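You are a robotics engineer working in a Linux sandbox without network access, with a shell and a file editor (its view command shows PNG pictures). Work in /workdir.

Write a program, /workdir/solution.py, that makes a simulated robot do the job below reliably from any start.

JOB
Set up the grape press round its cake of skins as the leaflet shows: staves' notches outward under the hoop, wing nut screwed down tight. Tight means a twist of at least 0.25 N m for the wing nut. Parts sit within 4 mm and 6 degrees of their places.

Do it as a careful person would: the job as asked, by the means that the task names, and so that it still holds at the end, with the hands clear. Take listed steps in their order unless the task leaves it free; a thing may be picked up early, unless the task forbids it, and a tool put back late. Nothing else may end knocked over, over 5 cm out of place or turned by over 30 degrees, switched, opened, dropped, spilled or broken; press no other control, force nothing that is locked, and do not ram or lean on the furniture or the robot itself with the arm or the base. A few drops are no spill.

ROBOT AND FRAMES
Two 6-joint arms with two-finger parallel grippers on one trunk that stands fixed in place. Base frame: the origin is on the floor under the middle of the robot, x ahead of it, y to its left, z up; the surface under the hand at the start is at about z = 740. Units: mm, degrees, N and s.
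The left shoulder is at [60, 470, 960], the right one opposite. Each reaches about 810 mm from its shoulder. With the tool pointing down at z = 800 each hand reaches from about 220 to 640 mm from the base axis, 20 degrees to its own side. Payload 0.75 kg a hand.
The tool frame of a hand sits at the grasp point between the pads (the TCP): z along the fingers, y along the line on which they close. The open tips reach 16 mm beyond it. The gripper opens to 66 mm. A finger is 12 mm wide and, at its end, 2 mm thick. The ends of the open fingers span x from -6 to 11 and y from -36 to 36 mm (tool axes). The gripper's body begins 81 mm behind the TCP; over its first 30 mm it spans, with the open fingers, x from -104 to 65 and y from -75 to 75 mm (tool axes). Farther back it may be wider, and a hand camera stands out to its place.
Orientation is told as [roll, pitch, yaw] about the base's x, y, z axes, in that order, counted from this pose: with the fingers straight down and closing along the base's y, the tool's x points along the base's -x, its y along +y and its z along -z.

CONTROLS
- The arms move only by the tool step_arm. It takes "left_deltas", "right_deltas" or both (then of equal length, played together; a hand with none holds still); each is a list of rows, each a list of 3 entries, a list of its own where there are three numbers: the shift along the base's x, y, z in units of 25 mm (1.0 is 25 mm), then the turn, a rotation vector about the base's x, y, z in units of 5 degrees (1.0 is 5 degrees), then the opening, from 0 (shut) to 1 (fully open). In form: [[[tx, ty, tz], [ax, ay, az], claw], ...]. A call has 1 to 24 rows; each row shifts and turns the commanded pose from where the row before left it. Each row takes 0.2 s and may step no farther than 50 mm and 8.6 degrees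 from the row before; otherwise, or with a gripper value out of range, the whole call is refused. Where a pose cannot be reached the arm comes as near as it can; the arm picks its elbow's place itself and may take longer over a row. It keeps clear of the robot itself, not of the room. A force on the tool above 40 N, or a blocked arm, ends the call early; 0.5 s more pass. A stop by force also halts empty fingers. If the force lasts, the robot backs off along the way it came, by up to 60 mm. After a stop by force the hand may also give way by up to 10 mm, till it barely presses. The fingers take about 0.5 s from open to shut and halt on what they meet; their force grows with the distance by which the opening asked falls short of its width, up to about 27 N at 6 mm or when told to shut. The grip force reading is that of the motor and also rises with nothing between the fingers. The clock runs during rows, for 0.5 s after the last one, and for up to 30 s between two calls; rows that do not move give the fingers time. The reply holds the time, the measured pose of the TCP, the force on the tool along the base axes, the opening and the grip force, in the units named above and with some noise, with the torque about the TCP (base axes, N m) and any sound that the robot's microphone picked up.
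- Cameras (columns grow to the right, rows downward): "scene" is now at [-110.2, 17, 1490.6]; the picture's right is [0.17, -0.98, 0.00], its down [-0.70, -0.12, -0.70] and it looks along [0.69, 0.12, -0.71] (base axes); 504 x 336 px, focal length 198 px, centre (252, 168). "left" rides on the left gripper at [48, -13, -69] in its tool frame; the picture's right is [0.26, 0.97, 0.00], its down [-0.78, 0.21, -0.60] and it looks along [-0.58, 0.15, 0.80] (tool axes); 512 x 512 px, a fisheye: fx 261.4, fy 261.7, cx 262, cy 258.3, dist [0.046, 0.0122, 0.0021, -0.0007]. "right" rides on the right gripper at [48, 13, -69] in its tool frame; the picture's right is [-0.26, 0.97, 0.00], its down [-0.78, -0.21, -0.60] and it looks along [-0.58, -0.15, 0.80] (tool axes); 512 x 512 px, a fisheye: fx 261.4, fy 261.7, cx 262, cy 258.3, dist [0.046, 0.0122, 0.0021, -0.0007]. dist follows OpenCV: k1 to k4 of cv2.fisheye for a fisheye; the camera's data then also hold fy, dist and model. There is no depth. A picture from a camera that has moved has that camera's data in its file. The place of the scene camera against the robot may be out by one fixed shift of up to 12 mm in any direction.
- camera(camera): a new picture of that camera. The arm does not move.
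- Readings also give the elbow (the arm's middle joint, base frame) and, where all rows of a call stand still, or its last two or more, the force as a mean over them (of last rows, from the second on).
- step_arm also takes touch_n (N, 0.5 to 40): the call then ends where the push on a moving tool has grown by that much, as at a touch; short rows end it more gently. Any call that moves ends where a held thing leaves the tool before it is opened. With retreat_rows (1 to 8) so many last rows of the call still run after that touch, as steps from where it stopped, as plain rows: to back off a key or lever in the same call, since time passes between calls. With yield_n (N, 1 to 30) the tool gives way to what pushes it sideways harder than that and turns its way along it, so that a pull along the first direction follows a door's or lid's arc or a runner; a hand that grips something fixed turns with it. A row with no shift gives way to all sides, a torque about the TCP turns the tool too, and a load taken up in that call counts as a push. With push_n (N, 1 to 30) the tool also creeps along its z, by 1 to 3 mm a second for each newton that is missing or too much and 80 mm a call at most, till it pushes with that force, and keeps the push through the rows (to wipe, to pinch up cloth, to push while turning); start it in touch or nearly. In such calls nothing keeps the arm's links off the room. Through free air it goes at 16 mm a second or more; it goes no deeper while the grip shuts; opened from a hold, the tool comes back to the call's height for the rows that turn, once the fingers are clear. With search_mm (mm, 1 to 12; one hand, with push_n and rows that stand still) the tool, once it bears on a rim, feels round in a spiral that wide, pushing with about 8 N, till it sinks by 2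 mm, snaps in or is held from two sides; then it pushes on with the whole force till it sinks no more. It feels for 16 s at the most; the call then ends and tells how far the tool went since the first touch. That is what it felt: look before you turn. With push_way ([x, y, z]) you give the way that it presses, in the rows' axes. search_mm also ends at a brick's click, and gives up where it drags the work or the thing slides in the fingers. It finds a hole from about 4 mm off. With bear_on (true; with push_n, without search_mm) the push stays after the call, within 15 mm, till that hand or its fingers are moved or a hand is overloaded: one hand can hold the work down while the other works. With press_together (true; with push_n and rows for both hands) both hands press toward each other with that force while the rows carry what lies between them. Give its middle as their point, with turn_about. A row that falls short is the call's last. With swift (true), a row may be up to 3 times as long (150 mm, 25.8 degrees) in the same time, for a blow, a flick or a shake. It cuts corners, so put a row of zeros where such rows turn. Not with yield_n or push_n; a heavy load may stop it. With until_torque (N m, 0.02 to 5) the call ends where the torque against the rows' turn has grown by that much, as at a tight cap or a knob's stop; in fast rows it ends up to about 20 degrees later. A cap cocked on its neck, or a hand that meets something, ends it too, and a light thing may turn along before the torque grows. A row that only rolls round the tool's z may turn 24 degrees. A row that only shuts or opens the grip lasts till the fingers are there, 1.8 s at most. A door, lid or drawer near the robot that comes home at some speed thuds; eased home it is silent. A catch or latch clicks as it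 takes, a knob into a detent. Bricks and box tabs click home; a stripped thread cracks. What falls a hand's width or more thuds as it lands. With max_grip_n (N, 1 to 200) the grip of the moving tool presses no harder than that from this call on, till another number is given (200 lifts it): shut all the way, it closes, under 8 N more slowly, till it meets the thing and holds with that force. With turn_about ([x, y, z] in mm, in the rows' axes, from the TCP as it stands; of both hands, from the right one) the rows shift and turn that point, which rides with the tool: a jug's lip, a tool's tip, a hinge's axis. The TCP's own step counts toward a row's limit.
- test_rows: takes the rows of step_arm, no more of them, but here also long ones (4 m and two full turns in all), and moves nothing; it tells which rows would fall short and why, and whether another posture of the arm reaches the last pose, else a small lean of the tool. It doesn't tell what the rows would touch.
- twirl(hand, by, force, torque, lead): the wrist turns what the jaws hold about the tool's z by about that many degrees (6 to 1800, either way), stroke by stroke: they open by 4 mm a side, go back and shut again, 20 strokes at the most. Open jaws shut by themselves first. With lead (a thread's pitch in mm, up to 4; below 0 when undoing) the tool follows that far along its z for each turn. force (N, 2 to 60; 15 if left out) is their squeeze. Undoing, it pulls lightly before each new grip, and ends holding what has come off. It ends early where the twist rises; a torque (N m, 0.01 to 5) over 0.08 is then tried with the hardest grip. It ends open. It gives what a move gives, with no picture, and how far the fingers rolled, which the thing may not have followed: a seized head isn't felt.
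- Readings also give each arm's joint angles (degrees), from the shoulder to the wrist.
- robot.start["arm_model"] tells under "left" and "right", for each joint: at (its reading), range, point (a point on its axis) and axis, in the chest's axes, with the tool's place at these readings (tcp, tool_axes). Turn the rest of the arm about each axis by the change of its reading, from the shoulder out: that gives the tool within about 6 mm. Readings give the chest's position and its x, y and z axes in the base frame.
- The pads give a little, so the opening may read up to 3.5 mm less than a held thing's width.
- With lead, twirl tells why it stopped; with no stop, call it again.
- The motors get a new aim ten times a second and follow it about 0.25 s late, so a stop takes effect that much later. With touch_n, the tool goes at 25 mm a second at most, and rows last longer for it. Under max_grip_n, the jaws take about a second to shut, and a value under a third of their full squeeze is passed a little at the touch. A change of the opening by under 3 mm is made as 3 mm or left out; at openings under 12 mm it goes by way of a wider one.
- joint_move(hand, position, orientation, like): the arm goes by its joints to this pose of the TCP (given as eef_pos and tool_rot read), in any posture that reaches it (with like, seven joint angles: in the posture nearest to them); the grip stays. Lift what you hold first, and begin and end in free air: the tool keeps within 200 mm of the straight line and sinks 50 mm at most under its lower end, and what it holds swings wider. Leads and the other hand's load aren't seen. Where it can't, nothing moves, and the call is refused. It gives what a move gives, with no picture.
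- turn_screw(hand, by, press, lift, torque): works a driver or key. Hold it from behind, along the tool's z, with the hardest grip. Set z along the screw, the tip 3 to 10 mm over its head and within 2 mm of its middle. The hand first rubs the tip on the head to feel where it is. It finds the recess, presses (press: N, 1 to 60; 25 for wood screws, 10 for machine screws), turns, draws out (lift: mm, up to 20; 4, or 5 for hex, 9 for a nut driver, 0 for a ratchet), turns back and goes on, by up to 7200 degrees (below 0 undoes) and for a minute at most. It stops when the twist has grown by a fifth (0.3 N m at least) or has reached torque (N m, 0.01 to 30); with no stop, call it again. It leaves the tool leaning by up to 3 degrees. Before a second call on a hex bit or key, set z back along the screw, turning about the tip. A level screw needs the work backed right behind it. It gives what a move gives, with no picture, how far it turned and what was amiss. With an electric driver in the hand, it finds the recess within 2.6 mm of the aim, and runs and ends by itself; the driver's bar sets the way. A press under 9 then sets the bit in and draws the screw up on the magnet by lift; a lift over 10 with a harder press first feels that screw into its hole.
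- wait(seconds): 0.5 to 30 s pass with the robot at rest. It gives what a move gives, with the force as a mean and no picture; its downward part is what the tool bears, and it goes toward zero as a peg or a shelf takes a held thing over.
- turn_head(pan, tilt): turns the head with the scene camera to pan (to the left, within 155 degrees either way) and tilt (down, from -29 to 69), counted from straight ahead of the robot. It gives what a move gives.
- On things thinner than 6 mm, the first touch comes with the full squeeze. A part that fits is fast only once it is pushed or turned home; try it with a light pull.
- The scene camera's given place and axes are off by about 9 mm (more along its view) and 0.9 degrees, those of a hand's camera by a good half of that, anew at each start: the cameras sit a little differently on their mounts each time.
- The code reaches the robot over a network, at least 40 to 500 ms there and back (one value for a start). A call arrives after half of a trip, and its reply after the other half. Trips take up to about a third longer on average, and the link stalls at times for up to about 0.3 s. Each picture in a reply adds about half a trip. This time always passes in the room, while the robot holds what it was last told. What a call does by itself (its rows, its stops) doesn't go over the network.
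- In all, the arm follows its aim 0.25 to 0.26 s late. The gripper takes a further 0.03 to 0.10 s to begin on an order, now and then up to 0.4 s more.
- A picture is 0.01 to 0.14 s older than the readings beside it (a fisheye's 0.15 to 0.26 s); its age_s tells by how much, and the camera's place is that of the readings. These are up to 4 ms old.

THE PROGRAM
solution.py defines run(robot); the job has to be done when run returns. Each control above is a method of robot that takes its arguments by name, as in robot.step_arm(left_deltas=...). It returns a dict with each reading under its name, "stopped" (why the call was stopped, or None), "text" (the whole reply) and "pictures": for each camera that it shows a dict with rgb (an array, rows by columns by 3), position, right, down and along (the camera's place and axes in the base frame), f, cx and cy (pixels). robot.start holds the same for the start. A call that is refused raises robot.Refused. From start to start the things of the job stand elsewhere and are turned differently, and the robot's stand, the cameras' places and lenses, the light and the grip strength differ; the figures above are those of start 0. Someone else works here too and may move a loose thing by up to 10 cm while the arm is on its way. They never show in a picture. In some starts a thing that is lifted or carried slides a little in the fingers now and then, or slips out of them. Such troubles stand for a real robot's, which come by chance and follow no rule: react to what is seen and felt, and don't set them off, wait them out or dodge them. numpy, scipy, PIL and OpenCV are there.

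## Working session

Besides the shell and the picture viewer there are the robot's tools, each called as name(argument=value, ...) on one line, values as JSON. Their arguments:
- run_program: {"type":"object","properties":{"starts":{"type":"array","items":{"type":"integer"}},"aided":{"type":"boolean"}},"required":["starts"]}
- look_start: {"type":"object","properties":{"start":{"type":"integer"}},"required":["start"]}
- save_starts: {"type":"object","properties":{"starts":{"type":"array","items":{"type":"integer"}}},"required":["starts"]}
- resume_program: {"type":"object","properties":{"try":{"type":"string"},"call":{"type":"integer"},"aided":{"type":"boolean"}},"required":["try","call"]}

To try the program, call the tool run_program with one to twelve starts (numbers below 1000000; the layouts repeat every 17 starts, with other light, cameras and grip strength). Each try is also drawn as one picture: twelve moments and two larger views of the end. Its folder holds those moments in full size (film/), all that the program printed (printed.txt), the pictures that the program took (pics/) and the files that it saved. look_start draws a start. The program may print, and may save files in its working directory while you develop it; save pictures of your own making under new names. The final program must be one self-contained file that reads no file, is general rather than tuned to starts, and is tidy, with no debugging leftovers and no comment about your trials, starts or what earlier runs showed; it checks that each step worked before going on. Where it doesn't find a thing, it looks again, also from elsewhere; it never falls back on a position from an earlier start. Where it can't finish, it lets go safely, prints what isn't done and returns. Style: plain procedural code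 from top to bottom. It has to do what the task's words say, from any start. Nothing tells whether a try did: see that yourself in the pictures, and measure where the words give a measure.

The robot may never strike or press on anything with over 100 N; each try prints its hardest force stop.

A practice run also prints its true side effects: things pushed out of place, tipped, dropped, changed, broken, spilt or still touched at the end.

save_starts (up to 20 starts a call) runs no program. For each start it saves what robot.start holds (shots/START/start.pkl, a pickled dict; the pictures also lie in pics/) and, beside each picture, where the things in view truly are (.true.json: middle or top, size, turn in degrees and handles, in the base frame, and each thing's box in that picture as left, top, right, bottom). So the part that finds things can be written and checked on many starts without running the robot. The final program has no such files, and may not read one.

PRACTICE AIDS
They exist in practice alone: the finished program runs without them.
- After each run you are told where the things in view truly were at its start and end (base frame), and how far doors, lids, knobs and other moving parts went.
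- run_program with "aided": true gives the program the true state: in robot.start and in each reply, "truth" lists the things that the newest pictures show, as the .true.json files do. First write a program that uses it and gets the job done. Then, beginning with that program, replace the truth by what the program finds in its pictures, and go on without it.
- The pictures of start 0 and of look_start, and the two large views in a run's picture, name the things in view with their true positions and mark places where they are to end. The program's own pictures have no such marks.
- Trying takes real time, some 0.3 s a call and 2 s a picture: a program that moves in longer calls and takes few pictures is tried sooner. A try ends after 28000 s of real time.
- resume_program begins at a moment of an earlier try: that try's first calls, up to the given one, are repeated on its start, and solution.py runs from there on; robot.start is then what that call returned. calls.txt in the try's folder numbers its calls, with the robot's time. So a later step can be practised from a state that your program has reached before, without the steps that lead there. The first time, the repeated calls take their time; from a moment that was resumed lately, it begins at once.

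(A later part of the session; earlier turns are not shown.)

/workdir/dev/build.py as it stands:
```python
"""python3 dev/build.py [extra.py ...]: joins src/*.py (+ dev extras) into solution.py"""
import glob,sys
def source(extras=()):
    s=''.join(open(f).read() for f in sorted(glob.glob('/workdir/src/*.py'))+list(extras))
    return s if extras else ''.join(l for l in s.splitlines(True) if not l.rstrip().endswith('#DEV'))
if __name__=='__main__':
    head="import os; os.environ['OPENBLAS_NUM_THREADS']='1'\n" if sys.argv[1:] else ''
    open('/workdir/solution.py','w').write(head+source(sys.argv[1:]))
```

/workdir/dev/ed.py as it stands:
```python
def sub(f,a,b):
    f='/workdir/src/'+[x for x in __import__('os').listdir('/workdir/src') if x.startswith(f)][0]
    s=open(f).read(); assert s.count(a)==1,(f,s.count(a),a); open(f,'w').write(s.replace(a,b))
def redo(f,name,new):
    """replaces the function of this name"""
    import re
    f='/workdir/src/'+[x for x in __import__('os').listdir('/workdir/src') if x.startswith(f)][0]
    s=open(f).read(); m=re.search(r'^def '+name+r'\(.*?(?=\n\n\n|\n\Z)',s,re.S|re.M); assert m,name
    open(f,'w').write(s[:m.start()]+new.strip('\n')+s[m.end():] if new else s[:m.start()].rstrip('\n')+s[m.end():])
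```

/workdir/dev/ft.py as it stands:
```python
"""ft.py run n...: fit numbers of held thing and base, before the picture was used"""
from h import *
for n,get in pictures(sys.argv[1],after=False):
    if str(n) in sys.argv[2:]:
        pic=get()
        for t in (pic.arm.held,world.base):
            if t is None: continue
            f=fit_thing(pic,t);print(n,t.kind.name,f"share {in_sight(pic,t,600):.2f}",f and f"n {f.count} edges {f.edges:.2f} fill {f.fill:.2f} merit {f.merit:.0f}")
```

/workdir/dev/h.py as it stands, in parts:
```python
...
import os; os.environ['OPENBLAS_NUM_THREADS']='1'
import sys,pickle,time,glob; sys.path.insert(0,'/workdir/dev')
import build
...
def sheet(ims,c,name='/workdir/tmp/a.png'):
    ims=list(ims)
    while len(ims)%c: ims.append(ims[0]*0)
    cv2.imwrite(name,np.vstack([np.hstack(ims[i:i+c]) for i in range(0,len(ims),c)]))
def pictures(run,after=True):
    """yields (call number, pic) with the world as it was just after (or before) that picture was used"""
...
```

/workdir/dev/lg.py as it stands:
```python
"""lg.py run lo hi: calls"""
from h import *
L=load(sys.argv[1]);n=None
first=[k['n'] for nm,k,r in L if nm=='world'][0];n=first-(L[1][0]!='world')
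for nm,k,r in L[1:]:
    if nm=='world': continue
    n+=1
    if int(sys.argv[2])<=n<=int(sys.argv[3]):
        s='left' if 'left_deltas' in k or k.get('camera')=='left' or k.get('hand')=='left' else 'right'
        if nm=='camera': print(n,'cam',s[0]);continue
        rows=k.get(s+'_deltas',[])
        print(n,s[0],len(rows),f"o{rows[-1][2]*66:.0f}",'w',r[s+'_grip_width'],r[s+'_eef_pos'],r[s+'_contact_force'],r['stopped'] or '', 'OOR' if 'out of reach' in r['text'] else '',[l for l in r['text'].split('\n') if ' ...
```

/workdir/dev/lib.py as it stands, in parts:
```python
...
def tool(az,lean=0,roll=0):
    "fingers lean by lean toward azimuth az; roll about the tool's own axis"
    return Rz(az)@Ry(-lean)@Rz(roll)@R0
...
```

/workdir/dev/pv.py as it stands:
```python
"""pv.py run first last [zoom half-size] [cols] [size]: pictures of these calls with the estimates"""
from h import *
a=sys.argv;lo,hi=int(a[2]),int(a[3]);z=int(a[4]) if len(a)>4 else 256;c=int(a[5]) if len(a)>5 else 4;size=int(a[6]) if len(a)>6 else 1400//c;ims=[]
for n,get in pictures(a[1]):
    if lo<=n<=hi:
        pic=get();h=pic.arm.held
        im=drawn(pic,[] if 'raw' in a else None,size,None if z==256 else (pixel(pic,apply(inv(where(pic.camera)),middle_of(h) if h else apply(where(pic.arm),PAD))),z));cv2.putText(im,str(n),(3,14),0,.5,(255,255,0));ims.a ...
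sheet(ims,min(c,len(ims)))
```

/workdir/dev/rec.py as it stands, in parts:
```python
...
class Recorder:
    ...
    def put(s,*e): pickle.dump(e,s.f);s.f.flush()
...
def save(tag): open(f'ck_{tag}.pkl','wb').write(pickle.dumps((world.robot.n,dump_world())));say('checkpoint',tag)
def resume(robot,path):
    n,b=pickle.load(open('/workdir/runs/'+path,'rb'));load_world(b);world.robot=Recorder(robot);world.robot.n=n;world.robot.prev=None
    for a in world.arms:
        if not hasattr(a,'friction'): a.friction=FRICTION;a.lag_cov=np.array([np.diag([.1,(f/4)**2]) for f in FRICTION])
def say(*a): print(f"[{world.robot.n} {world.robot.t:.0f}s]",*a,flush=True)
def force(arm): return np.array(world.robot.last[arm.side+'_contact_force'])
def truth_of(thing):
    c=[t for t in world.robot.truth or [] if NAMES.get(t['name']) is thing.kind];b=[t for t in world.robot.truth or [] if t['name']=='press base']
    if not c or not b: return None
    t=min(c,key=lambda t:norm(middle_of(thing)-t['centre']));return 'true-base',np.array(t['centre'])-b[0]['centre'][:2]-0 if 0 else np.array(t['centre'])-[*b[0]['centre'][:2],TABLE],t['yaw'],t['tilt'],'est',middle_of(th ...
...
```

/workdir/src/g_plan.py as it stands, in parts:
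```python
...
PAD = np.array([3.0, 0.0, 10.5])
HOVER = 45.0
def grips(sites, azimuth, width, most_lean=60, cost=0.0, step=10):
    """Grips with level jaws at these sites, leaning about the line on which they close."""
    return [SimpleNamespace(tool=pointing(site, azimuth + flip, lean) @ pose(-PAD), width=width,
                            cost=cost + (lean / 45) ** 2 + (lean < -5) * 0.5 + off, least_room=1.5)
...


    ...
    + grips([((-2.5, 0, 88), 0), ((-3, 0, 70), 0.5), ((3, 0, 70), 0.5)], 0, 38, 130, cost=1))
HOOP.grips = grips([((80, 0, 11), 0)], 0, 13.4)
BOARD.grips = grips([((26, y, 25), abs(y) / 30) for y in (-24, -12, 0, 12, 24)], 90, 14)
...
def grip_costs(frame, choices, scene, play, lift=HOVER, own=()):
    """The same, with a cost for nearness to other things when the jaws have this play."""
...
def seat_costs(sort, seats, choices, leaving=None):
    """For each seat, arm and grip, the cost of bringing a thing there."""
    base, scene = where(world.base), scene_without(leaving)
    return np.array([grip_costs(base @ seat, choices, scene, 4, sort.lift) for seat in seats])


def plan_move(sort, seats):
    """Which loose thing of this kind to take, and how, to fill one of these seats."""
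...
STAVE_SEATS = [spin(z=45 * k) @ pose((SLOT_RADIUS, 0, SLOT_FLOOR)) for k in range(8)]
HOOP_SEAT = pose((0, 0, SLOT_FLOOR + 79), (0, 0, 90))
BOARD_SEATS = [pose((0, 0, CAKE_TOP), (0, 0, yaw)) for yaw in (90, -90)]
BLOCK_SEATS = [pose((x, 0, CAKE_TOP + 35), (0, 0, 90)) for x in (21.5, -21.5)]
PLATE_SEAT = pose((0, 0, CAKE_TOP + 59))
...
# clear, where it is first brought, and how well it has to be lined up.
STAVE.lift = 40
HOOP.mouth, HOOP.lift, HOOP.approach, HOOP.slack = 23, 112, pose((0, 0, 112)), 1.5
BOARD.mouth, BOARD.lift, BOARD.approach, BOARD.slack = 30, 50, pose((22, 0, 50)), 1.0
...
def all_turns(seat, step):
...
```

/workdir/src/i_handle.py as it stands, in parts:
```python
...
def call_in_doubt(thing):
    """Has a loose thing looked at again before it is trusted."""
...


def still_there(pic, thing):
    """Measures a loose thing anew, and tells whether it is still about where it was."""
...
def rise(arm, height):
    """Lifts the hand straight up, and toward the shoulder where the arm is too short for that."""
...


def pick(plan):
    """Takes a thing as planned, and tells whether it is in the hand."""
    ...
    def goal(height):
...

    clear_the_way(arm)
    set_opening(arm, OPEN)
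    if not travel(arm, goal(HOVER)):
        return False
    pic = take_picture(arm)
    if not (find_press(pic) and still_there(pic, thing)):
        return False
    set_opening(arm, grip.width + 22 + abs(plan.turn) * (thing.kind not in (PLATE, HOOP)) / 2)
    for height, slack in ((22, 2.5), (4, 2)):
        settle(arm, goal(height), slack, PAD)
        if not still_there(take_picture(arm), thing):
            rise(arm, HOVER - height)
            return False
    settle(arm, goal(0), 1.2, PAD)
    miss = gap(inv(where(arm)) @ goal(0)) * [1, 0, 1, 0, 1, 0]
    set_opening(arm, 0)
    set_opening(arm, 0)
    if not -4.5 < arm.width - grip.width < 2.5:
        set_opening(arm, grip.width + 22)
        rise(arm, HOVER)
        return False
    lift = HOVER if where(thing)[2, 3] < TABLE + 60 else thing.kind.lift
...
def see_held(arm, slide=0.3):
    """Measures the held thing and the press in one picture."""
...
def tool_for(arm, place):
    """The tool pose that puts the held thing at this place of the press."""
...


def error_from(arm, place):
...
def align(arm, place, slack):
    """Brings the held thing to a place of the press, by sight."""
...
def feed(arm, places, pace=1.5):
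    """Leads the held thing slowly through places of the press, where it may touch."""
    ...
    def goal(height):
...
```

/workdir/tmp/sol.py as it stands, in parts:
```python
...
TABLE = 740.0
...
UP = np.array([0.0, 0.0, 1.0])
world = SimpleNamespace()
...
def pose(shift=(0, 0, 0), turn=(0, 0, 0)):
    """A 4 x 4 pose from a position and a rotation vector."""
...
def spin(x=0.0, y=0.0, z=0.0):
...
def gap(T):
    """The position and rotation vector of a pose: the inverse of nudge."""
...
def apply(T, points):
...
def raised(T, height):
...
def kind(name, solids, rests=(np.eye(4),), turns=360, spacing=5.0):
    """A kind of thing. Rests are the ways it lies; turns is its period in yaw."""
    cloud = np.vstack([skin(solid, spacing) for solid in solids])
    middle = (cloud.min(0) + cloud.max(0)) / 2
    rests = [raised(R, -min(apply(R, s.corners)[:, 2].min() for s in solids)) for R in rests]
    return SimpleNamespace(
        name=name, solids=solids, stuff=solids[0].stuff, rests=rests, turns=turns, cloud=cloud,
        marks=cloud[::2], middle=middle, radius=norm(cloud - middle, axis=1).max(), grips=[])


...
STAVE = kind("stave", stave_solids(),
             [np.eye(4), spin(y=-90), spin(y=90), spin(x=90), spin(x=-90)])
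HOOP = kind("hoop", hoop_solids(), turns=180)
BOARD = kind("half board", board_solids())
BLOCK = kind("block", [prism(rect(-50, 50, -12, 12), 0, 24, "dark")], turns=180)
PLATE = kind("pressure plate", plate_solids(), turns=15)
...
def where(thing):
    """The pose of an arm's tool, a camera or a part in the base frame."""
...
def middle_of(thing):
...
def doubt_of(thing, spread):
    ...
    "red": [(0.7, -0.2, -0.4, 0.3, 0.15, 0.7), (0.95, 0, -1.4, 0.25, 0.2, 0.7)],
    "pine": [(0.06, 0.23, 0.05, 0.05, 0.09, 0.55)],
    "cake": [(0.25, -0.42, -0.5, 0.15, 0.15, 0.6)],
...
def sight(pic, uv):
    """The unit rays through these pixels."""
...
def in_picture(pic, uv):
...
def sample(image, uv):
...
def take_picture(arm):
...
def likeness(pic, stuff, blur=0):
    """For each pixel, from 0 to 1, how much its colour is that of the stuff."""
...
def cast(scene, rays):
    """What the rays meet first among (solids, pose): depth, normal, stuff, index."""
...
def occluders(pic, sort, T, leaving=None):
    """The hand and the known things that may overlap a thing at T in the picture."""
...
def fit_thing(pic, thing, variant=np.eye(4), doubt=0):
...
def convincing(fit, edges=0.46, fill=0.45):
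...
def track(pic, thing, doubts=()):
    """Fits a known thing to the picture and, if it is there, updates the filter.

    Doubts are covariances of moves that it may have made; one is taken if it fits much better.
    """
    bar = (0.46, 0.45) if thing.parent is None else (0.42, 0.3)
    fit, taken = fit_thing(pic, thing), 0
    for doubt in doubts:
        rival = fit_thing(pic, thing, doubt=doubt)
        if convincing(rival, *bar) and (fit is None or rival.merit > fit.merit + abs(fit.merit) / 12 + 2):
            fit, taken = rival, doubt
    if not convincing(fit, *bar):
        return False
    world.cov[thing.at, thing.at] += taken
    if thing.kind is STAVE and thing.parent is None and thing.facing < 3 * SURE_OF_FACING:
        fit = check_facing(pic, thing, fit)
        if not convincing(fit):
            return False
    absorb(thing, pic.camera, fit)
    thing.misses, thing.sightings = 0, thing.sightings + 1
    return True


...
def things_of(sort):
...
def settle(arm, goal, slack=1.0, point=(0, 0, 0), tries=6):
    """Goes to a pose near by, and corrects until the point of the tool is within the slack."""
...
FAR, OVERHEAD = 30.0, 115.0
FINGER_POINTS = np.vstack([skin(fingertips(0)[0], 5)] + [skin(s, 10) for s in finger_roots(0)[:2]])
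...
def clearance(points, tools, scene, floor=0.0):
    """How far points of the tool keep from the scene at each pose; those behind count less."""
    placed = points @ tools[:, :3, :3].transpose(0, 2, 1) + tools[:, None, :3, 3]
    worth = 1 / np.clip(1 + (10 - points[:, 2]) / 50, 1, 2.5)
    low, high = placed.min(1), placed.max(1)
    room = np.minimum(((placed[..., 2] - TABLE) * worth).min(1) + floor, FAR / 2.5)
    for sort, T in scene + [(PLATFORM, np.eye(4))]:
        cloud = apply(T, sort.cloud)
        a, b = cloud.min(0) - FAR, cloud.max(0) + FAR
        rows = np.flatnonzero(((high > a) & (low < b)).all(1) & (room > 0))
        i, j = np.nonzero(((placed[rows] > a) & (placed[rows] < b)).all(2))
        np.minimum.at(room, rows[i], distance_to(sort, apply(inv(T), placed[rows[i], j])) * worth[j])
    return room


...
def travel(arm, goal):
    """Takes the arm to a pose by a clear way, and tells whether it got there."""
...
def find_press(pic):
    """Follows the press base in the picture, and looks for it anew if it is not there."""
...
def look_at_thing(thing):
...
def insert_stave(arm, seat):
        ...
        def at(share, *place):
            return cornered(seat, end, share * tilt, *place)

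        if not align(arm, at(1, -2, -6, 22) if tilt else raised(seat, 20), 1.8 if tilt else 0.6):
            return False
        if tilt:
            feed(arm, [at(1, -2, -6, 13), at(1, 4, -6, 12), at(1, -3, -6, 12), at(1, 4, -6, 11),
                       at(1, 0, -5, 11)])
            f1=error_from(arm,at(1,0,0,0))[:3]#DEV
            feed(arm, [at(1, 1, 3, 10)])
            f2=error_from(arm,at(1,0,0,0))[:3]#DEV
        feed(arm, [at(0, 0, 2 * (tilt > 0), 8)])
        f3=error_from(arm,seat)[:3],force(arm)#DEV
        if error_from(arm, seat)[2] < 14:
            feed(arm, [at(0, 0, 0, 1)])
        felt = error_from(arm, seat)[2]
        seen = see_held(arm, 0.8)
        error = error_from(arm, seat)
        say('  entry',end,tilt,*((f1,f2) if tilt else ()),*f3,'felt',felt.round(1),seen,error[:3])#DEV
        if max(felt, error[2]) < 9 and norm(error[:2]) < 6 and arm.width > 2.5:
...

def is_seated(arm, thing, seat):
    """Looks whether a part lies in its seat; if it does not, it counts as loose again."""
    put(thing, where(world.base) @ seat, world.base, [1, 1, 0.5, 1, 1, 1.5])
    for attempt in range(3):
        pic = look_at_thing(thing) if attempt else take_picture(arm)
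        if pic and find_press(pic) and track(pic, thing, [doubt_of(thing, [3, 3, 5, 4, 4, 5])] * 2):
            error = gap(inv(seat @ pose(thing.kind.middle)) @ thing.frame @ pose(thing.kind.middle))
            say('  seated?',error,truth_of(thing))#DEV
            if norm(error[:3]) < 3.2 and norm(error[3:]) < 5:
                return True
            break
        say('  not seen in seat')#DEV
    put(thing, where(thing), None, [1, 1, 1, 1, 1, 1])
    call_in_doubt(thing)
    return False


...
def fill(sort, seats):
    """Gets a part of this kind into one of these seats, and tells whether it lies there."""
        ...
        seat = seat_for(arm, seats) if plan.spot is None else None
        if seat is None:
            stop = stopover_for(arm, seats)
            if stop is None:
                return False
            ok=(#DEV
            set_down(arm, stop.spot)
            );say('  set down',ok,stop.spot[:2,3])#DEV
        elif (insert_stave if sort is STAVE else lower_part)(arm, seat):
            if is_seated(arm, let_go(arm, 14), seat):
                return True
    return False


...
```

```bash
cd /workdir; python3 dev/pv.py 022 255 269 150 4 350; head -12 runs/022_start19/printed.txt | cut -c1-200
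```

```text
[46 0s] stave right 7 lean 40.0 turn 0 cost 2.4  [220.2 -50.  791.1]
[61 158s]   pick True 5.8 [ 0.7  0.1 -0.1  0.  -0.6  0.3] [-0.5  0.2 -4.1]
[72 179s]   entry 1 1 [-0.3 -5.1 11.7] [-0.1  0.3  8.1] [-0.   2.1  4.9] [ 5.6  5.7 -2.3] felt 1.1 True [0.2 0.6 1.3]
[75 183s]   seated? [-0.1 -0.5  0.4  0.3 -0.1 -0.3] ('true-base', array([61., -5., 77.]), -4.0, 0, 'est', array([61.2, -4.9, 77.4]))
[75 183s] checkpoint s0
[75 183s] stave left 7 lean 30.0 turn 0 cost 2.6  [423.1 128.2 791. ]
[91 211s]   pick True 5.8 [ 1.1 -0.1 -1.   0.2 -0.2  0.1] [ 0.8  1.  -3.7]
[102 231s]   entry -1 1 [-0.6  4.8 12. ] [-1.  -0.8  8.7] [-0.3 -2.2  6.3] [ 4.8 -6.9 -1.5] felt 2.2 True [-0.4  0.4  1.7]
[105 235s]   seated? [-0.3  0.4  0.4 -0.5  0.1 -0.1] ('true-base', array([46., 39., 77.]), 41.0, 0, 'est', array([46.2, 40.1, 77.4]))
[105 235s] checkpoint s1
[105 235s] stave left 7 lean 0.0 turn 0 cost 9.0 stop [443.8 199.4 791. ]
[118 262s]   pick True 5.8 [ 0.1  0.4 -0.3  0.2 -0.1 -0.2] [ 0.  -0.4 -2. ]
```

View /workdir/tmp/a.png

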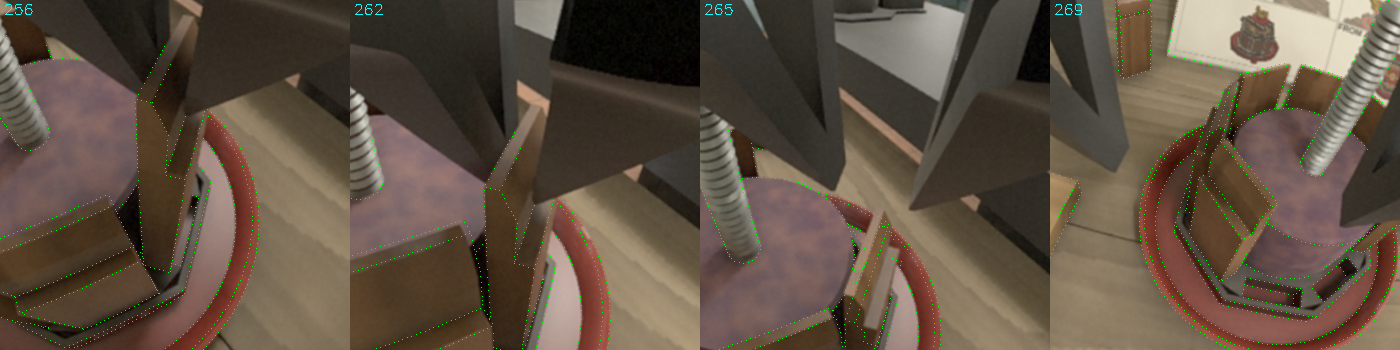

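```bash
cd /workdir; python3 - <<'E'
import sys;sys.path.insert(0,'/workdir/dev')
from ed import *
redo('j','is_seated','''
def is_seated(arm, thing, seat):
    """Looks whether a part lies in its seat; if no view shows it there, it counts as loose."""
    for attempt in range(3):
        put(thing, where(world.base) @ seat, world.base, [1, 1, 0.5, 1, 1, 1.5])
        pic = look_at_thing(thing) if attempt else take_picture(arm)
        if pic and find_press(pic) and track(pic, thing, [doubt_of(thing, [3, 3, 5, 4, 4, 5])] * 2):
            error = gap(inv(seat @ pose(thing.kind.middle)) @ thing.frame @ pose(thing.kind.middle))
            say('  seated?',error,truth_of(thing))#DEV
            if norm(error[:3]) < 3.2 and norm(error[3:]) < 5:
                return True
        say('  not seen in seat')#DEV
    put(thing, where(thing), None, [1, 1, 1, 1, 1, 1])
    call_in_doubt(thing)
    return False''')
E
cat > dev/t5.py <<'E'
def run(robot):
    resume(robot,'022_start19/ck_s4.pkl')
    for i,seat in list(enumerate(sorted(STAVE_SEATS,key=lambda s:-(where(world.base)@s)[0,3])))[5:]:
        if not fill(STAVE,[seat]): say('FAILED');return
    save('staves')
    sort=HOOP;p=plan_move(HOOP,all_turns(HOOP_SEAT,180));arm=p.arm
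    say(pick(p),arm.width,gap(arm.held.frame@p.grip.tool),force(arm),truth_of(arm.held))
    say(see_held(arm,3),gap(arm.held.frame@p.grip.tool),force(arm),truth_of(arm.held));save('hoop')
E
python3 dev/build.py dev/rec.py dev/t5.py
```

```text
(no output)
```

resume_program(try="022_start19", call=234, aided=true)

```text
start 19: the program ran to its end; ended at 646 s after 121 calls; force stops 0; side effects: press hoop is still touched; picture: runs/023_start19/film.png
truly, at the start (base frame, mm): press base middle [367.0, -8.0, 840.0], turned -94.0 degrees; oak stave middle [545.0, 164.0, 791.0], turned -133.0 degrees; oak stave middle [364.0, 379.0, 791.0], turned 102.0 degrees; oak stave middle [529.0, 265.0, 791.0], turned -96.0 degrees; oak stave middle [452.0, 421.0, 791.0], turned 55.0 degrees; oak stave middle [223.0, -50.0, 791.0], turned 30.0 degrees; oak stave middle [425.0, 127.0, 791.0], turned 91.0 degrees; oak stave middle [456.0, 266.0, 791.0], turned -121.0 degrees; oak stave middle [445.0, 198.0, 791.0], turned 122.0 degrees; iron hoop middle [272.0, -273.0, 749.0], turned -86.0 degrees; half board middle [431.0, -173.0, 760.0], turned -83.0 degrees; dark block middle [536.0, -280.0, 752.0], turned -68.0 degrees; half board middle [451.0, -391.0, 760.0], turned 1.0 degrees; dark block middle [305.0, -527.0, 752.0], turned -48.0 degrees; pressure plate middle [559.0, -530.0, 750.0], turned 104.0 degrees; wing nut middle [538.0, -134.0, 757.0], turned -96.0 degrees
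truly, at the end (base frame, mm): press base middle [376.0, -11.0, 840.0], turned -95.0 degrees; oak stave middle [330.0, -51.0, 817.0], turned -139.0 degrees; oak stave middle [371.0, -72.0, 817.0], turned -95.0 degrees; oak stave middle [337.0, 35.0, 817.0], turned 130.0 degrees; oak stave middle [381.0, 50.0, 817.0], turned 85.0 degrees; oak stave middle [437.0, -16.0, 817.0], turned -5.0 degrees; oak stave middle [422.0, 28.0, 817.0], turned 40.0 degrees; oak stave middle [315.0, -6.0, 817.0], turned 175.0 degrees; oak stave middle [416.0, -58.0, 817.0], turned -50.0 degrees; iron hoop middle [272.0, -270.0, 773.0], turned -87.0 degrees; half board middle [431.0, -173.0, 760.0], turned -83.0 degrees; dark block middle [536.0, -280.0, 752.0], turned -68.0 degrees; half board middle [451.0, -391.0, 760.0], turned 1.0 degrees; dark block middle [305.0, -527.0, 752.0], turned -48.0 degrees; wing nut middle [538.0, -134.0, 757.0], turned -96.0 degrees; stave holder middle [305.0, 261.0, 749.0], turned -92.0 degrees
[234 0s] stave left 7 lean 20.0 turn 0 cost 3.0  [528.5 266.4 790.9]
[248 479s]   pick True 5.8 [ 0.4  0.3 -1.3 -0.  -0.1 -0.3] [ 1.1 -0.4 -3.4]
[261 505s]   entry 1 1 [-0.5 -6.  11.6] [-1.3 -1.2 10.6] [-2.4  2.8 14.1] [-4.3  5.8  6.4] felt 14.1 True [-0.9 -3.6 14.8]
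[271 522s]   entry 1 1 [-0.3 -6.1 12.4] [-2.1 -0.8 13. ] [-0.3  0.8  8. ] [-3.9  4.3 -0.9] felt 2.5 True [-1.   3.8  2.8]
[274 526s]   seated? [ 0.6 -1.5 -2.2  4.1  2.3 -1.6] ('true-base', array([-40.,  47.,  77.]), 130.0, 0, 'est', array([-39.6,  47.8,  74.8]))
[274 526s] stave left 7 lean 30.0 turn 0 cost 2.9  [544.4 165.2 790.8]
[287 542s]   pick True 5.8 [ 0.4  0.2 -0.4 -0.1  0.  -0.7] [ 0.6 -0.8 -3.1]
[303 570s]   entry 1 1 [-0.9 -3.6 11.5] [-0.6  2.  10.1] [-0.2  2.5  8.1] [ 3.5 -7.  -1.6] felt 3.2 True [-0.7  0.6  3.2]
[306 573s]   seated? [-0.7  0.4 -0.1  0.4  0.1 -0.2] ('true-base', array([-46., -40.,  77.]), -139.0, 0, 'est', array([-45.8, -40.1,  76.9]))
[306 573s] stave left 7 lean 20.0 turn 0 cost 3.1  [453.8 267.5 791.1]
[324 595s]   pick True 5.8 [ 1.1  0.2  1.8 -0.4  0.3 -0.2] [ 1.8 -0.9 -3.7]
[336 618s]   entry 1 1 [-2.1 -4.7 11.9] [-2.6  0.5  9.3] [-0.3  2.3  7. ] [ 2.4 -3.8 -2.4] felt 1.3 True [-0.9  3.7  2. ]
[339 622s]   seated? [-0.6  0.6  0.3  0.8 -0.2 -0.9] ('true-base', array([-61.,   5.,  77.]), 175.0, 0, 'est', array([-60.8,   3.9,  77.3]))
[339 622s] checkpoint staves
[354 646s] True 13.6 [-2.7  0.   0.9  0.1 15.1  0.5] [-0.1  0.  -7.1] ('true-base', array([-104., -259.,   33.]), -87.0, 15, 'est', array([-101.2, -262.4,   32.8]))
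[355 646s] True [-2.9  0.1  1.1  0.2 15.2  0.4] [-0.1  0.  -7.1] ('true-base', array([-104., -259.,   33.]), -87.0, 15, 'est', array([-101. , -262.7,   32.5]))
[355 646s] checkpoint hoop
```

```bash
cd /workdir; python3 - <<'E'
import sys;sys.path.insert(0,'/workdir/dev')
from ed import *
sub('g','HOOP.grips = grips([((80, 0, 11), 0)], 0, 13.4)','''HOOP.grips = [grip for side in (45, 90, 135) for grip in
              grips([(apply(spin(z=side), (65, 0, 11)), 0)], side + 90, 4.8, 40, step=5)]''')
sub('f','''    room = np.minimum(((placed[..., 2] - TABLE) * worth).min(1) + floor, FAR / 2.5)
''','''    room = ((placed[..., 2] - TABLE) * worth).min(1)
    room = np.minimum(room + floor * (room > 0.5), FAR / 2.5)
''')
sub('g','''    return np.array([grip_costs(base @ seat, choices, scene, 4, sort.lift) for seat in seats])''',
'''    return np.array([grip_costs(raised(base @ seat, sort.short), choices, scene, 4,
                                sort.lift - sort.short) for seat in seats])''')
sub('b','marks=cloud[::2], middle=middle,','short=0, marks=cloud[::2], middle=middle,')
sub('g','STAVE.lift = 40\n','STAVE.lift, HOOP.short = 40, 25\n')
sub('j','''def is_seated(''','''def lower_hoop(arm, seat):
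    """Sinks the hoop round the staves until only the side in the fingers is still at their tops."""
    if not (travel(arm, tool_for(arm, seat @ HOOP.approach)) and see_held(arm)):
        return False
    for _ in range(4):
        if not align(arm, raised(seat, HOOP.mouth + 7), HOOP.slack):
            return False
        say('  aligned',error_from(arm,seat),force(arm),gap(arm.held.frame@arm.grip.tool))#DEV
        tips = apply(inv(arm.held.frame), FINGER_POINTS)
        side = arm.grip.tool[:3, 3] @ arm.grip.tool[:3, 1] * arm.grip.tool[:3, 1] / 65
        level = raised(seat, HOOP.mouth - max(tips[:, 2].min(), 0) - 1)
        sunk = level @ pose(62 * side, 7 * np.cross(side, UP)) @ pose(-62 * side)
        feed(arm, [level, sunk])
        if not see_held(arm, 0.8):
            return False
        error = error_from(arm, sunk)
        say('  sunk',tips[:,2].min().round(1),side,error,force(arm),gap(arm.held.frame@arm.grip.tool))#DEV
        if error[2] < 4.5 and norm(error[:2]) < 3.5:
            return True
        feed(arm, [raised(seat, HOOP.mouth + 7)], 3)
    return False


def is_seated(''')
sub('j','(insert_stave if sort is STAVE else lower_part)(arm, seat)','(insert_stave if sort is STAVE else lower_hoop if sort is HOOP else lower_part)(arm, seat)')
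sub('j','at(1, 1, 3, 10)','at(1, 1, 2.5, 10)')
sub('j','at(0, 0, 2 * (tilt > 0), 8)','at(0, 0, 1.5 * (tilt > 0), 8)')
E
cat > dev/t5.py <<'E'
def run(robot):
    resume(robot,'023_start19/ck_staves.pkl')
    for tag,sort,seats in [('hoop',HOOP,all_turns(HOOP_SEAT,180))]+[(f'bo{i}',BOARD,[s]) for i,s in enumerate(BOARD_SEATS)]+[(f'bl{i}',BLOCK,all_turns(s,180)) for i,s in enumerate(BLOCK_SEATS)]+[('plate',PLATE,all_turns(PLATE_SEAT,20))]:
        if not fill(sort,seats): say('FAILED');return
        save(tag)
E
python3 dev/build.py dev/rec.py dev/t5.py
```

```text
(no output)
```

resume_program(try="023_start19", call=339, aided=true)

```text
start 19: the program ran to its end; ended at 965 s after 202 calls; force stops 0; side effects: none; picture: runs/024_start19/film.png
truly, at the start (base frame, mm): press base middle [367.0, -8.0, 840.0], turned -94.0 degrees; oak stave middle [545.0, 164.0, 791.0], turned -133.0 degrees; oak stave middle [364.0, 379.0, 791.0], turned 102.0 degrees; oak stave middle [529.0, 265.0, 791.0], turned -96.0 degrees; oak stave middle [452.0, 421.0, 791.0], turned 55.0 degrees; oak stave middle [223.0, -50.0, 791.0], turned 30.0 degrees; oak stave middle [425.0, 127.0, 791.0], turned 91.0 degrees; oak stave middle [456.0, 266.0, 791.0], turned -121.0 degrees; oak stave middle [445.0, 198.0, 791.0], turned 122.0 degrees; iron hoop middle [272.0, -273.0, 749.0], turned -86.0 degrees; half board middle [431.0, -173.0, 760.0], turned -83.0 degrees; dark block middle [536.0, -280.0, 752.0], turned -68.0 degrees; half board middle [451.0, -391.0, 760.0], turned 1.0 degrees; dark block middle [305.0, -527.0, 752.0], turned -48.0 degrees; pressure plate middle [559.0, -530.0, 750.0], turned 104.0 degrees; wing nut middle [538.0, -134.0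, 757.0], turned -96.0 degrees
truly, at the end (base frame, mm): press base middle [379.0, -8.0, 840.0], turned -95.0 degrees; oak stave middle [333.0, -46.0, 817.0], turned -140.0 degrees; oak stave middle [373.0, -68.0, 817.0], turned -95.0 degrees; oak stave middle [340.0, 39.0, 817.0], turned 130.0 degrees; oak stave middle [384.0, 52.0, 817.0], turned 85.0 degrees; oak stave middle [440.0, -13.0, 817.0], turned -5.0 degrees; oak stave middle [426.0, 31.0, 817.0], turned 40.0 degrees; oak stave middle [318.0, -3.0, 817.0], turned 175.0 degrees; oak stave middle [418.0, -55.0, 817.0], turned -50.0 degrees; iron hoop middle [379.0, -7.0, 855.0], turned 85.0 degrees; half board middle [431.0, -173.0, 760.0], turned -83.0 degrees; dark block middle [536.0, -280.0, 752.0], turned -68.0 degrees; half board middle [451.0, -391.0, 760.0], turned 1.0 degrees; dark block middle [305.0, -527.0, 752.0], turned -48.0 degrees; pressure plate middle [559.0, -530.0, 750.0], turned 104.0 degrees; wing nut middle [538.0, -134.0, 757.0], turned -96.0 degrees
[339 0s] hoop right 4.8 lean 0.0 turn 180 cost 1.5  [ 270.4 -274.3  749. ]
[355 648s]   pick True 4.1 [ 0.3 -0.3 -0.9  1.2 -3.5  0.2] [ 0.6  0.6 -6.4]
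[360 660s]   aligned [ 0.7 -0.4 29.1 -0.  -0.5  0.2] [-0.3  1.7  0. ] [ 0.3 -0.3 -0.8  1.5 -3.1  0.3]
[363 666s]   sunk 8.0 [-0.7  0.7 -0. ] [ 1.9 -0.4  0.7  0.2 -1.3  0.5] [-3.5 -5.  -2.2] [ 0.3 -0.3 -0.6  1.4 -2.   0.3]
[366 671s]   seated? [ 1.9 -0.4  1.7  0.3 -0.2  0. ] ('true-base', array([  0.,   1., 115.]), 85.0, 0, 'est', array([  0.7,   1.8, 115.7]))
[366 671s] checkpoint hoop
[366 671s] half board right 14 lean 40.0 turn 0 cost 3.6  [ 450.6 -392.7  759.1]
[375 685s]   pick False 36.0  [ 4.6  2.2 -3. ]
[378 691s] half board right 14 lean 40.0 turn 0 cost 3.6  [ 451.6 -391.6  759.4]
[387 704s]   pick False 36.0  [ 4.   2.2 -2.8]
[391 714s] half board right 14 lean 40.0 turn 0 cost 3.6  [ 450.  -392.6  759.2]
[401 731s]   pick False 36.0  [ 4.3  2.5 -3.1]
[405 742s] half board right 14 lean 40.0 turn 0 cost 3.6  [ 450.  -392.9  759.7]
[415 759s]   pick False 36.0  [ 3.9  1.4 -2.2]
[418 764s] half board right 14 lean 40.0 turn 0 cost 3.6  [ 450.4 -392.8  759.3]
[427 776s]   pick False 36.0  [ 3.3  2.1 -3.3]
[430 783s] half board right 14 lean 40.0 turn 0 cost 3.6  [ 450.9 -392.7  759.8]
[439 796s]   pick False 36.0  [ 3.2  2.3 -2.8]
[443 805s] half board right 14 lean 40.0 turn 0 cost 3.6  [ 450.6 -392.9  759.7]
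[453 822s]   pick False 36.0  [ 3.9  1.8 -2.9]
[457 831s] half board right 14 lean 40.0 turn 0 cost 3.6  [ 450.7 -393.1  759.5]
[467 847s]   pick False 36.0  [ 4.3  2.1 -2.3]
[470 853s] half board right 14 lean 40.0 turn 0 cost 3.6  [ 451.  -393.   759.1]
[479 865s]   pick False 36.0  [ 3.9  1.3 -2.7]
[482 871s] half board right 14 lean 40.0 turn 0 cost 3.6  [ 450.8 -392.6  759.3]
[491 884s]   pick False 36.0  [ 2.5  1.  -1.7]
[494 888s] half board right 14 lean 40.0 turn 0 cost 3.6  [ 450.6 -392.7  759.5]
[503 900s]   pick False 36.0  [ 3.9  2.3 -2.9]
[506 907s] half board right 14 lean 40.0 turn 0 cost 3.6  [ 450.6 -392.4  759.5]
[515 921s]   pick False 36.0  [ 3.3  2.2 -3. ]
[519 930s] half board right 14 lean 40.0 turn 0 cost 3.6  [ 450.9 -392.8  759.7]
[529 946s]   pick False 36.0  [ 3.9  3.  -2.8]
[532 952s] half board right 14 lean 40.0 turn 0 cost 3.6  [ 451.  -393.2  759.3]
[541 965s]   pick False 36.0  [ 4.6  2.5 -3.8]
[541 965s] FAILED
```

```bash
cd /workdir; python3 dev/lg.py 024 370 390; python3 dev/pv.py 024 371 378 150 4 350; python3 dev/ft.py 024 363 366
```

```text
370 r 3 o36 w 36.0 [454.5, -373.1, 819.0] [1.6, 0.7, 0.6]   
371 r 3 o36 w 36.0 [451.5, -375.5, 796.1] [1.5, 0.8, 1.7]   
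372 cam r
373 r 3 o36 w 36.0 [452.8, -375.8, 779.2] [-3.5, -2.5, 1.2]   
374 cam r
375 r 7 o36 w 36.0 [453.0, -376.2, 820.8] [4.6, 2.2, -3.0]   
376 r 3 o66 w 66.1 [452.9, -376.2, 820.8] [0.4, 0.1, -0.2]   
377 r 20 o66 w 66.1 [423.2, -389.7, 876.3] [5.3, 2.5, -0.7]   
378 cam r
379 r 3 o66 w 66.1 [423.0, -389.8, 876.3] [3.0, 1.9, -1.4]   
380 r 20 o66 w 66.1 [452.7, -373.5, 817.1] [-3.3, -2.5, 1.8]   
381 cam r
382 r 3 o36 w 36.0 [452.9, -373.4, 817.1] [-1.9, -0.4, 1.3]   
383 r 3 o36 w 36.0 [451.8, -375.2, 797.6] [0.8, 1.1, 1.2]   
384 cam r
385 r 3 o36 w 36.0 [451.4, -375.4, 778.8] [-2.2, -1.8, 2.0]   
386 cam r
387 r 7 o36 w 36.0 [451.3, -375.7, 820.1] [4.0, 2.2, -2.8]   
388 r 3 o66 w 66.1 [451.2, -375.7, 820.1] [1.2, 0.4, -0.3]   
389 r 24 o66 w 66.1 [427.1, -422.9, 907.0] [5.3, 0.7, -0.3]   
390 r 11 o66 w 66.1 [405.0, -442.3, 882.0] [0.3, -0.1, 1.4]   
363 hoop share 0.10 n 174 edges 0.78 fill 0.64 merit 81
363 press base share 0.49 n 507 edges 0.55 fill 0.64 merit 171
366 press base share 0.66 n 537 edges 0.53 fill 0.68 merit 163
```

View /workdir/tmp/a.png

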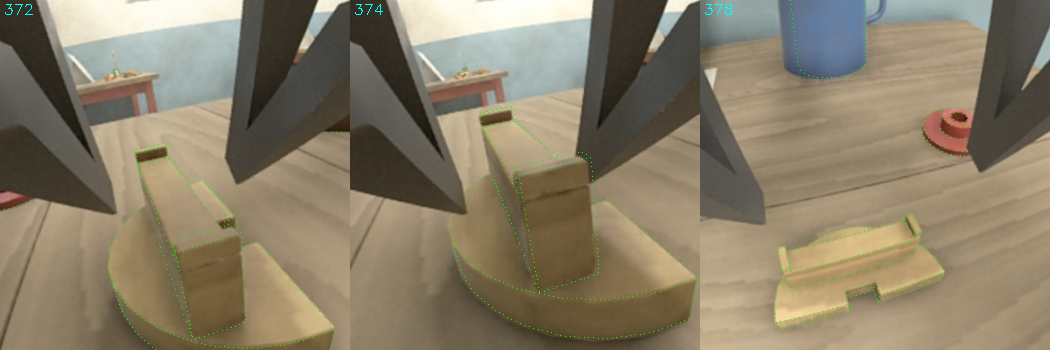

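```bash
cd /workdir; cat > dev/tn.py <<'E'
"""tn.py run kind n...: tints inside the nearest thing of the kind"""
from h import *
np.set_printoptions(precision=2)
for n,get in pictures(sys.argv[1],after=False):
    if str(n) in sys.argv[3:]:
        pic=get();t=min(things_of(getattr(sol,sys.argv[2])),key=lambda t:norm(middle_of(t)-where(pic.arm)[:3,3]))
        f=fit_thing(pic,t,doubt=doubt_of(t,[1.5,1.5,.3,.2,.2,1.5]));T=f.view
        uv=np.mgrid[0:512:2,0:512:2].reshape(2,-1).T.astype(float);rays=sight(pic,uv)
        d,nr,st,ow=cast([(t.kind.solids,T)]+occluders(pic,t.kind,where(t),t),rays)
        m=(ow==0)&(st==t.kind.stuff)&in_picture(pic,uv);ti=sample(pic.tint,uv[m]).astype(float);li=sample(likeness(pic,t.kind.stuff),uv[m])
        print(n,f"n {f.count} edges {f.edges:.2f} fill {f.fill:.2f} merit {f.merit:.0f}",*[f"| {np.median(ti[p],0)} {ti[p,:2].std(0)} {li[p].mean():.2f}" for p in np.array_split(np.argsort(ti[:,2]),3)])
E
python3 dev/tn.py 024 BOARD 369 372 374 378 384 386; python3 - <<'E'
import sys;sys.path.insert(0,'/workdir/dev')
from h import *
for n,get in pictures('024',after=False):
    if n==374:
        pic=get();im=(255*(pic.smooth[:,:,::-1]/255.)**0.65).astype('u1')[::-1,::-1];l=(likeness(pic,'pine')*255).astype('u1')[::-1,::-1]
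        sheet([im,np.dstack([l]*3)],2)
E
```

```text
369 n 475 edges 0.62 fill 0.63 merit 137 | [ 0.09  0.31 -0.39] [0.04 0.08] 0.65 | [0.05 0.16 0.11] [0.02 0.07] 0.83 | [0.03 0.12 0.43] [0.02 0.03] 0.64
372 n 489 edges 0.50 fill 0.53 merit 78 | [ 0.11  0.35 -0.59] [0.03 0.06] 0.35 | [ 0.04  0.19 -0.16] [0.03 0.08] 0.78 | [0.03 0.09 0.24] [0.02 0.05] 0.51
374 n 475 edges 0.46 fill 0.49 merit 53 | [ 0.1   0.35 -0.67] [0.03 0.06] 0.29 | [ 0.08  0.28 -0.51] [0.04 0.09] 0.60 | [0.03 0.11 0.13] [0.03 0.09] 0.54
378 n 336 edges 0.76 fill 0.88 merit 171 | [0.08 0.21 0.17] [0.02 0.05] 0.95 | [0.06 0.19 0.34] [0.01 0.03] 0.97 | [0.04 0.18 0.52] [0.01 0.02] 0.87
384 n 485 edges 0.49 fill 0.50 merit 66 | [ 0.11  0.37 -0.73] [0.03 0.07] 0.20 | [ 0.05  0.21 -0.29] [0.03 0.08] 0.76 | [0.03 0.1  0.13] [0.02 0.05] 0.57
386 n 462 edges 0.45 fill 0.49 merit 46 | [ 0.1   0.35 -0.67] [0.03 0.06] 0.30 | [ 0.08  0.29 -0.51] [0.04 0.09] 0.59 | [0.03 0.12 0.1 ] [0.03 0.08] 0.57
```

```bash
cd /workdir; python3 - <<'E'
import sys;sys.path.insert(0,'/workdir/dev')
from ed import *
sub('d','''[(0.06, 0.23, 0.05, 0.05, 0.09, 0.55)],''','''[(0.06, 0.22, 0.1, 0.05, 0.09, 0.55), (0.11, 0.36, -0.65, 0.05, 0.1, 0.45)],''')
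sub('d','bar = (0.46, 0.45) if thing.parent is None else (0.42, 0.3)','bar = (0.39, 0.3) if doubts else (0.46, 0.45)')
sub('d','''        if not convincing(fit):
            return False
    absorb''','''        if not convincing(fit, *bar):
            return False
    absorb''')
sub('i','''    for height, slack in ((22, 2.5), (4, 2)):
        settle(arm, goal(height), slack, PAD)
        if not still_there(take_picture(arm), thing):
            rise(arm, HOVER - height)
            return False
''','''    settle(arm, goal(22), 2.5, PAD)
    if not still_there(take_picture(arm), thing):
        rise(arm, HOVER - 22)
        return False
    settle(arm, goal(5), 2, PAD)
    track(take_picture(arm), thing, [doubt_of(thing, [3, 3, 0.3, 0.2, 0.2, 3])])
''')
E
sed -i "s#023_start19/ck_staves#024_start19/ck_hoop#; s#\[('hoop',HOOP,all_turns(HOOP_SEAT,180))\]+##" dev/t5.py
python3 dev/build.py dev/rec.py dev/t5.py
```

```text
(no output)
```

resume_program(try="024_start19", call=366, aided=true)

```text
start 19: the program ran to its end; ended at 1096 s after 425 calls; force stops 0; side effects: press board is still touched; picture: runs/025_start19/film.png
truly, at the start (base frame, mm): press base middle [367.0, -8.0, 840.0], turned -94.0 degrees; oak stave middle [545.0, 164.0, 791.0], turned -133.0 degrees; oak stave middle [364.0, 379.0, 791.0], turned 102.0 degrees; oak stave middle [529.0, 265.0, 791.0], turned -96.0 degrees; oak stave middle [452.0, 421.0, 791.0], turned 55.0 degrees; oak stave middle [223.0, -50.0, 791.0], turned 30.0 degrees; oak stave middle [425.0, 127.0, 791.0], turned 91.0 degrees; oak stave middle [456.0, 266.0, 791.0], turned -121.0 degrees; oak stave middle [445.0, 198.0, 791.0], turned 122.0 degrees; iron hoop middle [272.0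, -273.0, 749.0], turned -86.0 degrees; half board middle [431.0, -173.0, 760.0], turned -83.0 degrees; dark block middle [536.0, -280.0, 752.0], turned -68.0 degrees; half board middle [451.0, -391.0, 760.0], turned 1.0 degrees; dark block middle [305.0, -527.0, 752.0], turned -48.0 degrees; pressure plate middle [559.0, -530.0, 750.0], turned 104.0 degrees; wing nut middle [538.0, -134.0, 757.0], turned -96.0 degrees
truly, at the end (base frame, mm): press base middle [376.0, -11.0, 840.0], turned -95.0 degrees; oak stave middle [330.0, -50.0, 817.0], turned -140.0 degrees; oak stave middle [370.0, -71.0, 817.0], turned -95.0 degrees; oak stave middle [337.0, 36.0, 817.0], turned 130.0 degrees; oak stave middle [382.0, 51.0, 817.0], turned 85.0 degrees; oak stave middle [437.0, -17.0, 817.0], turned -5.0 degrees; oak stave middle [423.0, 28.0, 817.0], turned 39.0 degrees; oak stave middle [318.0, -4.0, 818.0], turned 175.0 degrees; oak stave middle [415.0, -58.0, 817.0], turned -50.0 degrees; iron hoop middle [376.0, -9.0, 855.0], turned 85.0 degrees; half board middle [431.0, -173.0, 760.0], turned -83.0 degrees; dark block middle [536.0, -280.0, 752.0], turned -68.0 degrees; half board middle [375.0, 20.0, 892.0], turned 85.0 degrees; dark block middle [305.0, -527.0, 752.0], turned -48.0 degrees; pressure plate middle [559.0, -530.0, 750.0], turned 104.0 degrees; wing nut middle [538.0, -134.0, 757.0], turned -96.0 degrees
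  aligned [ 0.8 -0.1 36.5  0.4 -0.5  0. ] [-0.7 -6.6 -1.1] [-2.7  0.   0.3  0.  10.3 -0.7]
[706 1013s]   lower 24 [ 1.2 -1.2 29.9] [ 1.2 -0.9 29.7  0.5  0.   0.7] [-2.2 -6.4  7. ]
[711 1018s]   aligned [ 0.1  0.6 35.5  0.2  0.1 -0. ] [ 1.8  7.7 -2.1] [-3.  -0.   0.4  0.  11.6 -0.5]
[713 1020s]   lower 24 [ 1.  -3.1 29.4] [ 1.2 -2.3 29.1  1.3 -0.4  0.5] [-0.8  2.2  5.7]
[717 1024s]   aligned [ 0.2 -0.1 35.7  0.1  0.  -0. ] [-1.6 -5.4 -1. ] [-3.5 -0.1  0.5 -0.1 13.8 -0.4]
[719 1026s]   lower 24 [ 1.2 -1.9 30.2] [ 1.  -1.9 30.3 -0.1  0.2  0.4] [-0.3  1.4  4.5]
[725 1032s]   aligned [-0.4 -0.5 37.3  0.1 -0.3 -0.4] [ 0.2  2.2 -3.4] [-3.7  0.   0.6  0.2 14.3 -0.7]
[727 1034s]   lower 24 [ 0.7 -1.2 30.8] [ 0.7 -1.3 30.8 -0.5  0.1  0.5] [0.1 0.4 4.5]
[732 1038s]   aligned [-0.4  0.2 35.8  0.   0.2 -0.2] [-1.7 -6.1 -0.3] [-3.8  0.1  0.7  0.2 14.6 -0.8]
[734 1041s]   lower 24 [ 0.4 -1.2 30.1] [ 0.4 -1.1 29.9  0.1  0.3  0.4] [-1.8 -4.7  6.5]
[741 1048s]   aligned [-0.   0.4 35.6  0.1  0.1 -0. ] [ 2.   5.9 -3.5] [-4.1 -0.   0.7  0.1 15.9 -0.7]
[743 1050s]   lower 24 [ 0.  -0.8 30.9] [ 0.  -0.9 30.9 -0.2  0.6  0.7] [-1.3 -1.4  5.5]
[745 1052s]   aligned [ 0.6  0.6 36.1  0.  -0.4 -0. ] [ 0.8  0.4 -3.7] [-4.2 -0.   0.8 -0.  16.3 -0.8]
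[747 1054s]   lower 24 [ 1.5 -0.4 30.9] [ 1.5 -0.4 30.9 -0.5  0.1  0.6] [-2.1 -4.2  7. ]
[755 1060s]   aligned [-0.7 -0.2 35.7  0.2 -0.1 -0.2] [-1.4 -6.2 -0.1] [-4.2 -0.   0.9  0.1 16.5 -0.7]
[757 1063s]   lower 24 [ 1.2 -0.3 30.3] [ 1.1 -0.2 30.3  0.2  0.2  0.4] [-0.4  1.5  6.4]
[759 1064s]   aligned [-0.3  0.1 36.4  0.2  0.1  0. ] [ 1.4  1.4 -3.5] [-4.4 -0.1  1.  -0.2 17.4 -0.8]
[761 1067s]   lower 24 [ 0.4 -1.8 30.4] [ 0.4 -1.4 30.4  0.3  0.3  0.3] [ 0.  -3.   5.8]
[767 1072s]   aligned [-0.1  0.6 36.   0.  -0.1  0. ] [ 1.3  6.3 -2.8] [-4.7 -0.1  1.1 -0.2 18.5 -0.6]
[769 1075s]   lower 24 [ 0.5 -0.6 31.1] [ 0.4 -0.6 31.2 -0.4  0.6  0.9] [-1.1 -2.4  6.3]
[777 1081s]   aligned [ 0.4  0.4 35.4  0.1 -0.1 -0.2] [ 0.3 -0.9  0.5] [-4.8 -0.1  1.2 -0.2 19.1 -0.7]
[779 1084s]   lower 24 [ 0.7 -1.4 30.5] [ 0.6 -1.3 30.6  0.   0.5  0.1] [-1.8 -0.4  6.2]
[782 1086s]   aligned [ 0.   0.3 35.4  0.5  0.  -0.1] [ 2.2  7.  -3.3] [-5.1 -0.   1.3 -0.2 20.1 -1. ]
[784 1089s]   lower 24 [ 3.  -1.1 31.1] [ 3.  -1.3 31.  -0.4 -0.3  0.6] [-0.6  0.6  5.7]
[788 1092s]   aligned [-0.4 -0.3 35.3  0.1  0.1 -0.3] [ 1.5  7.1 -2.3] [-5.1 -0.   1.3 -0.2 20.2 -0.9]
[790 1094s]   lower 24 [ 1.  -2.1 30.8] [ 1.  -1.9 30.8 -0.2  0.5  0.6] [-0.3 -0.7  5.6]
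[791 1096s] FAILED
```

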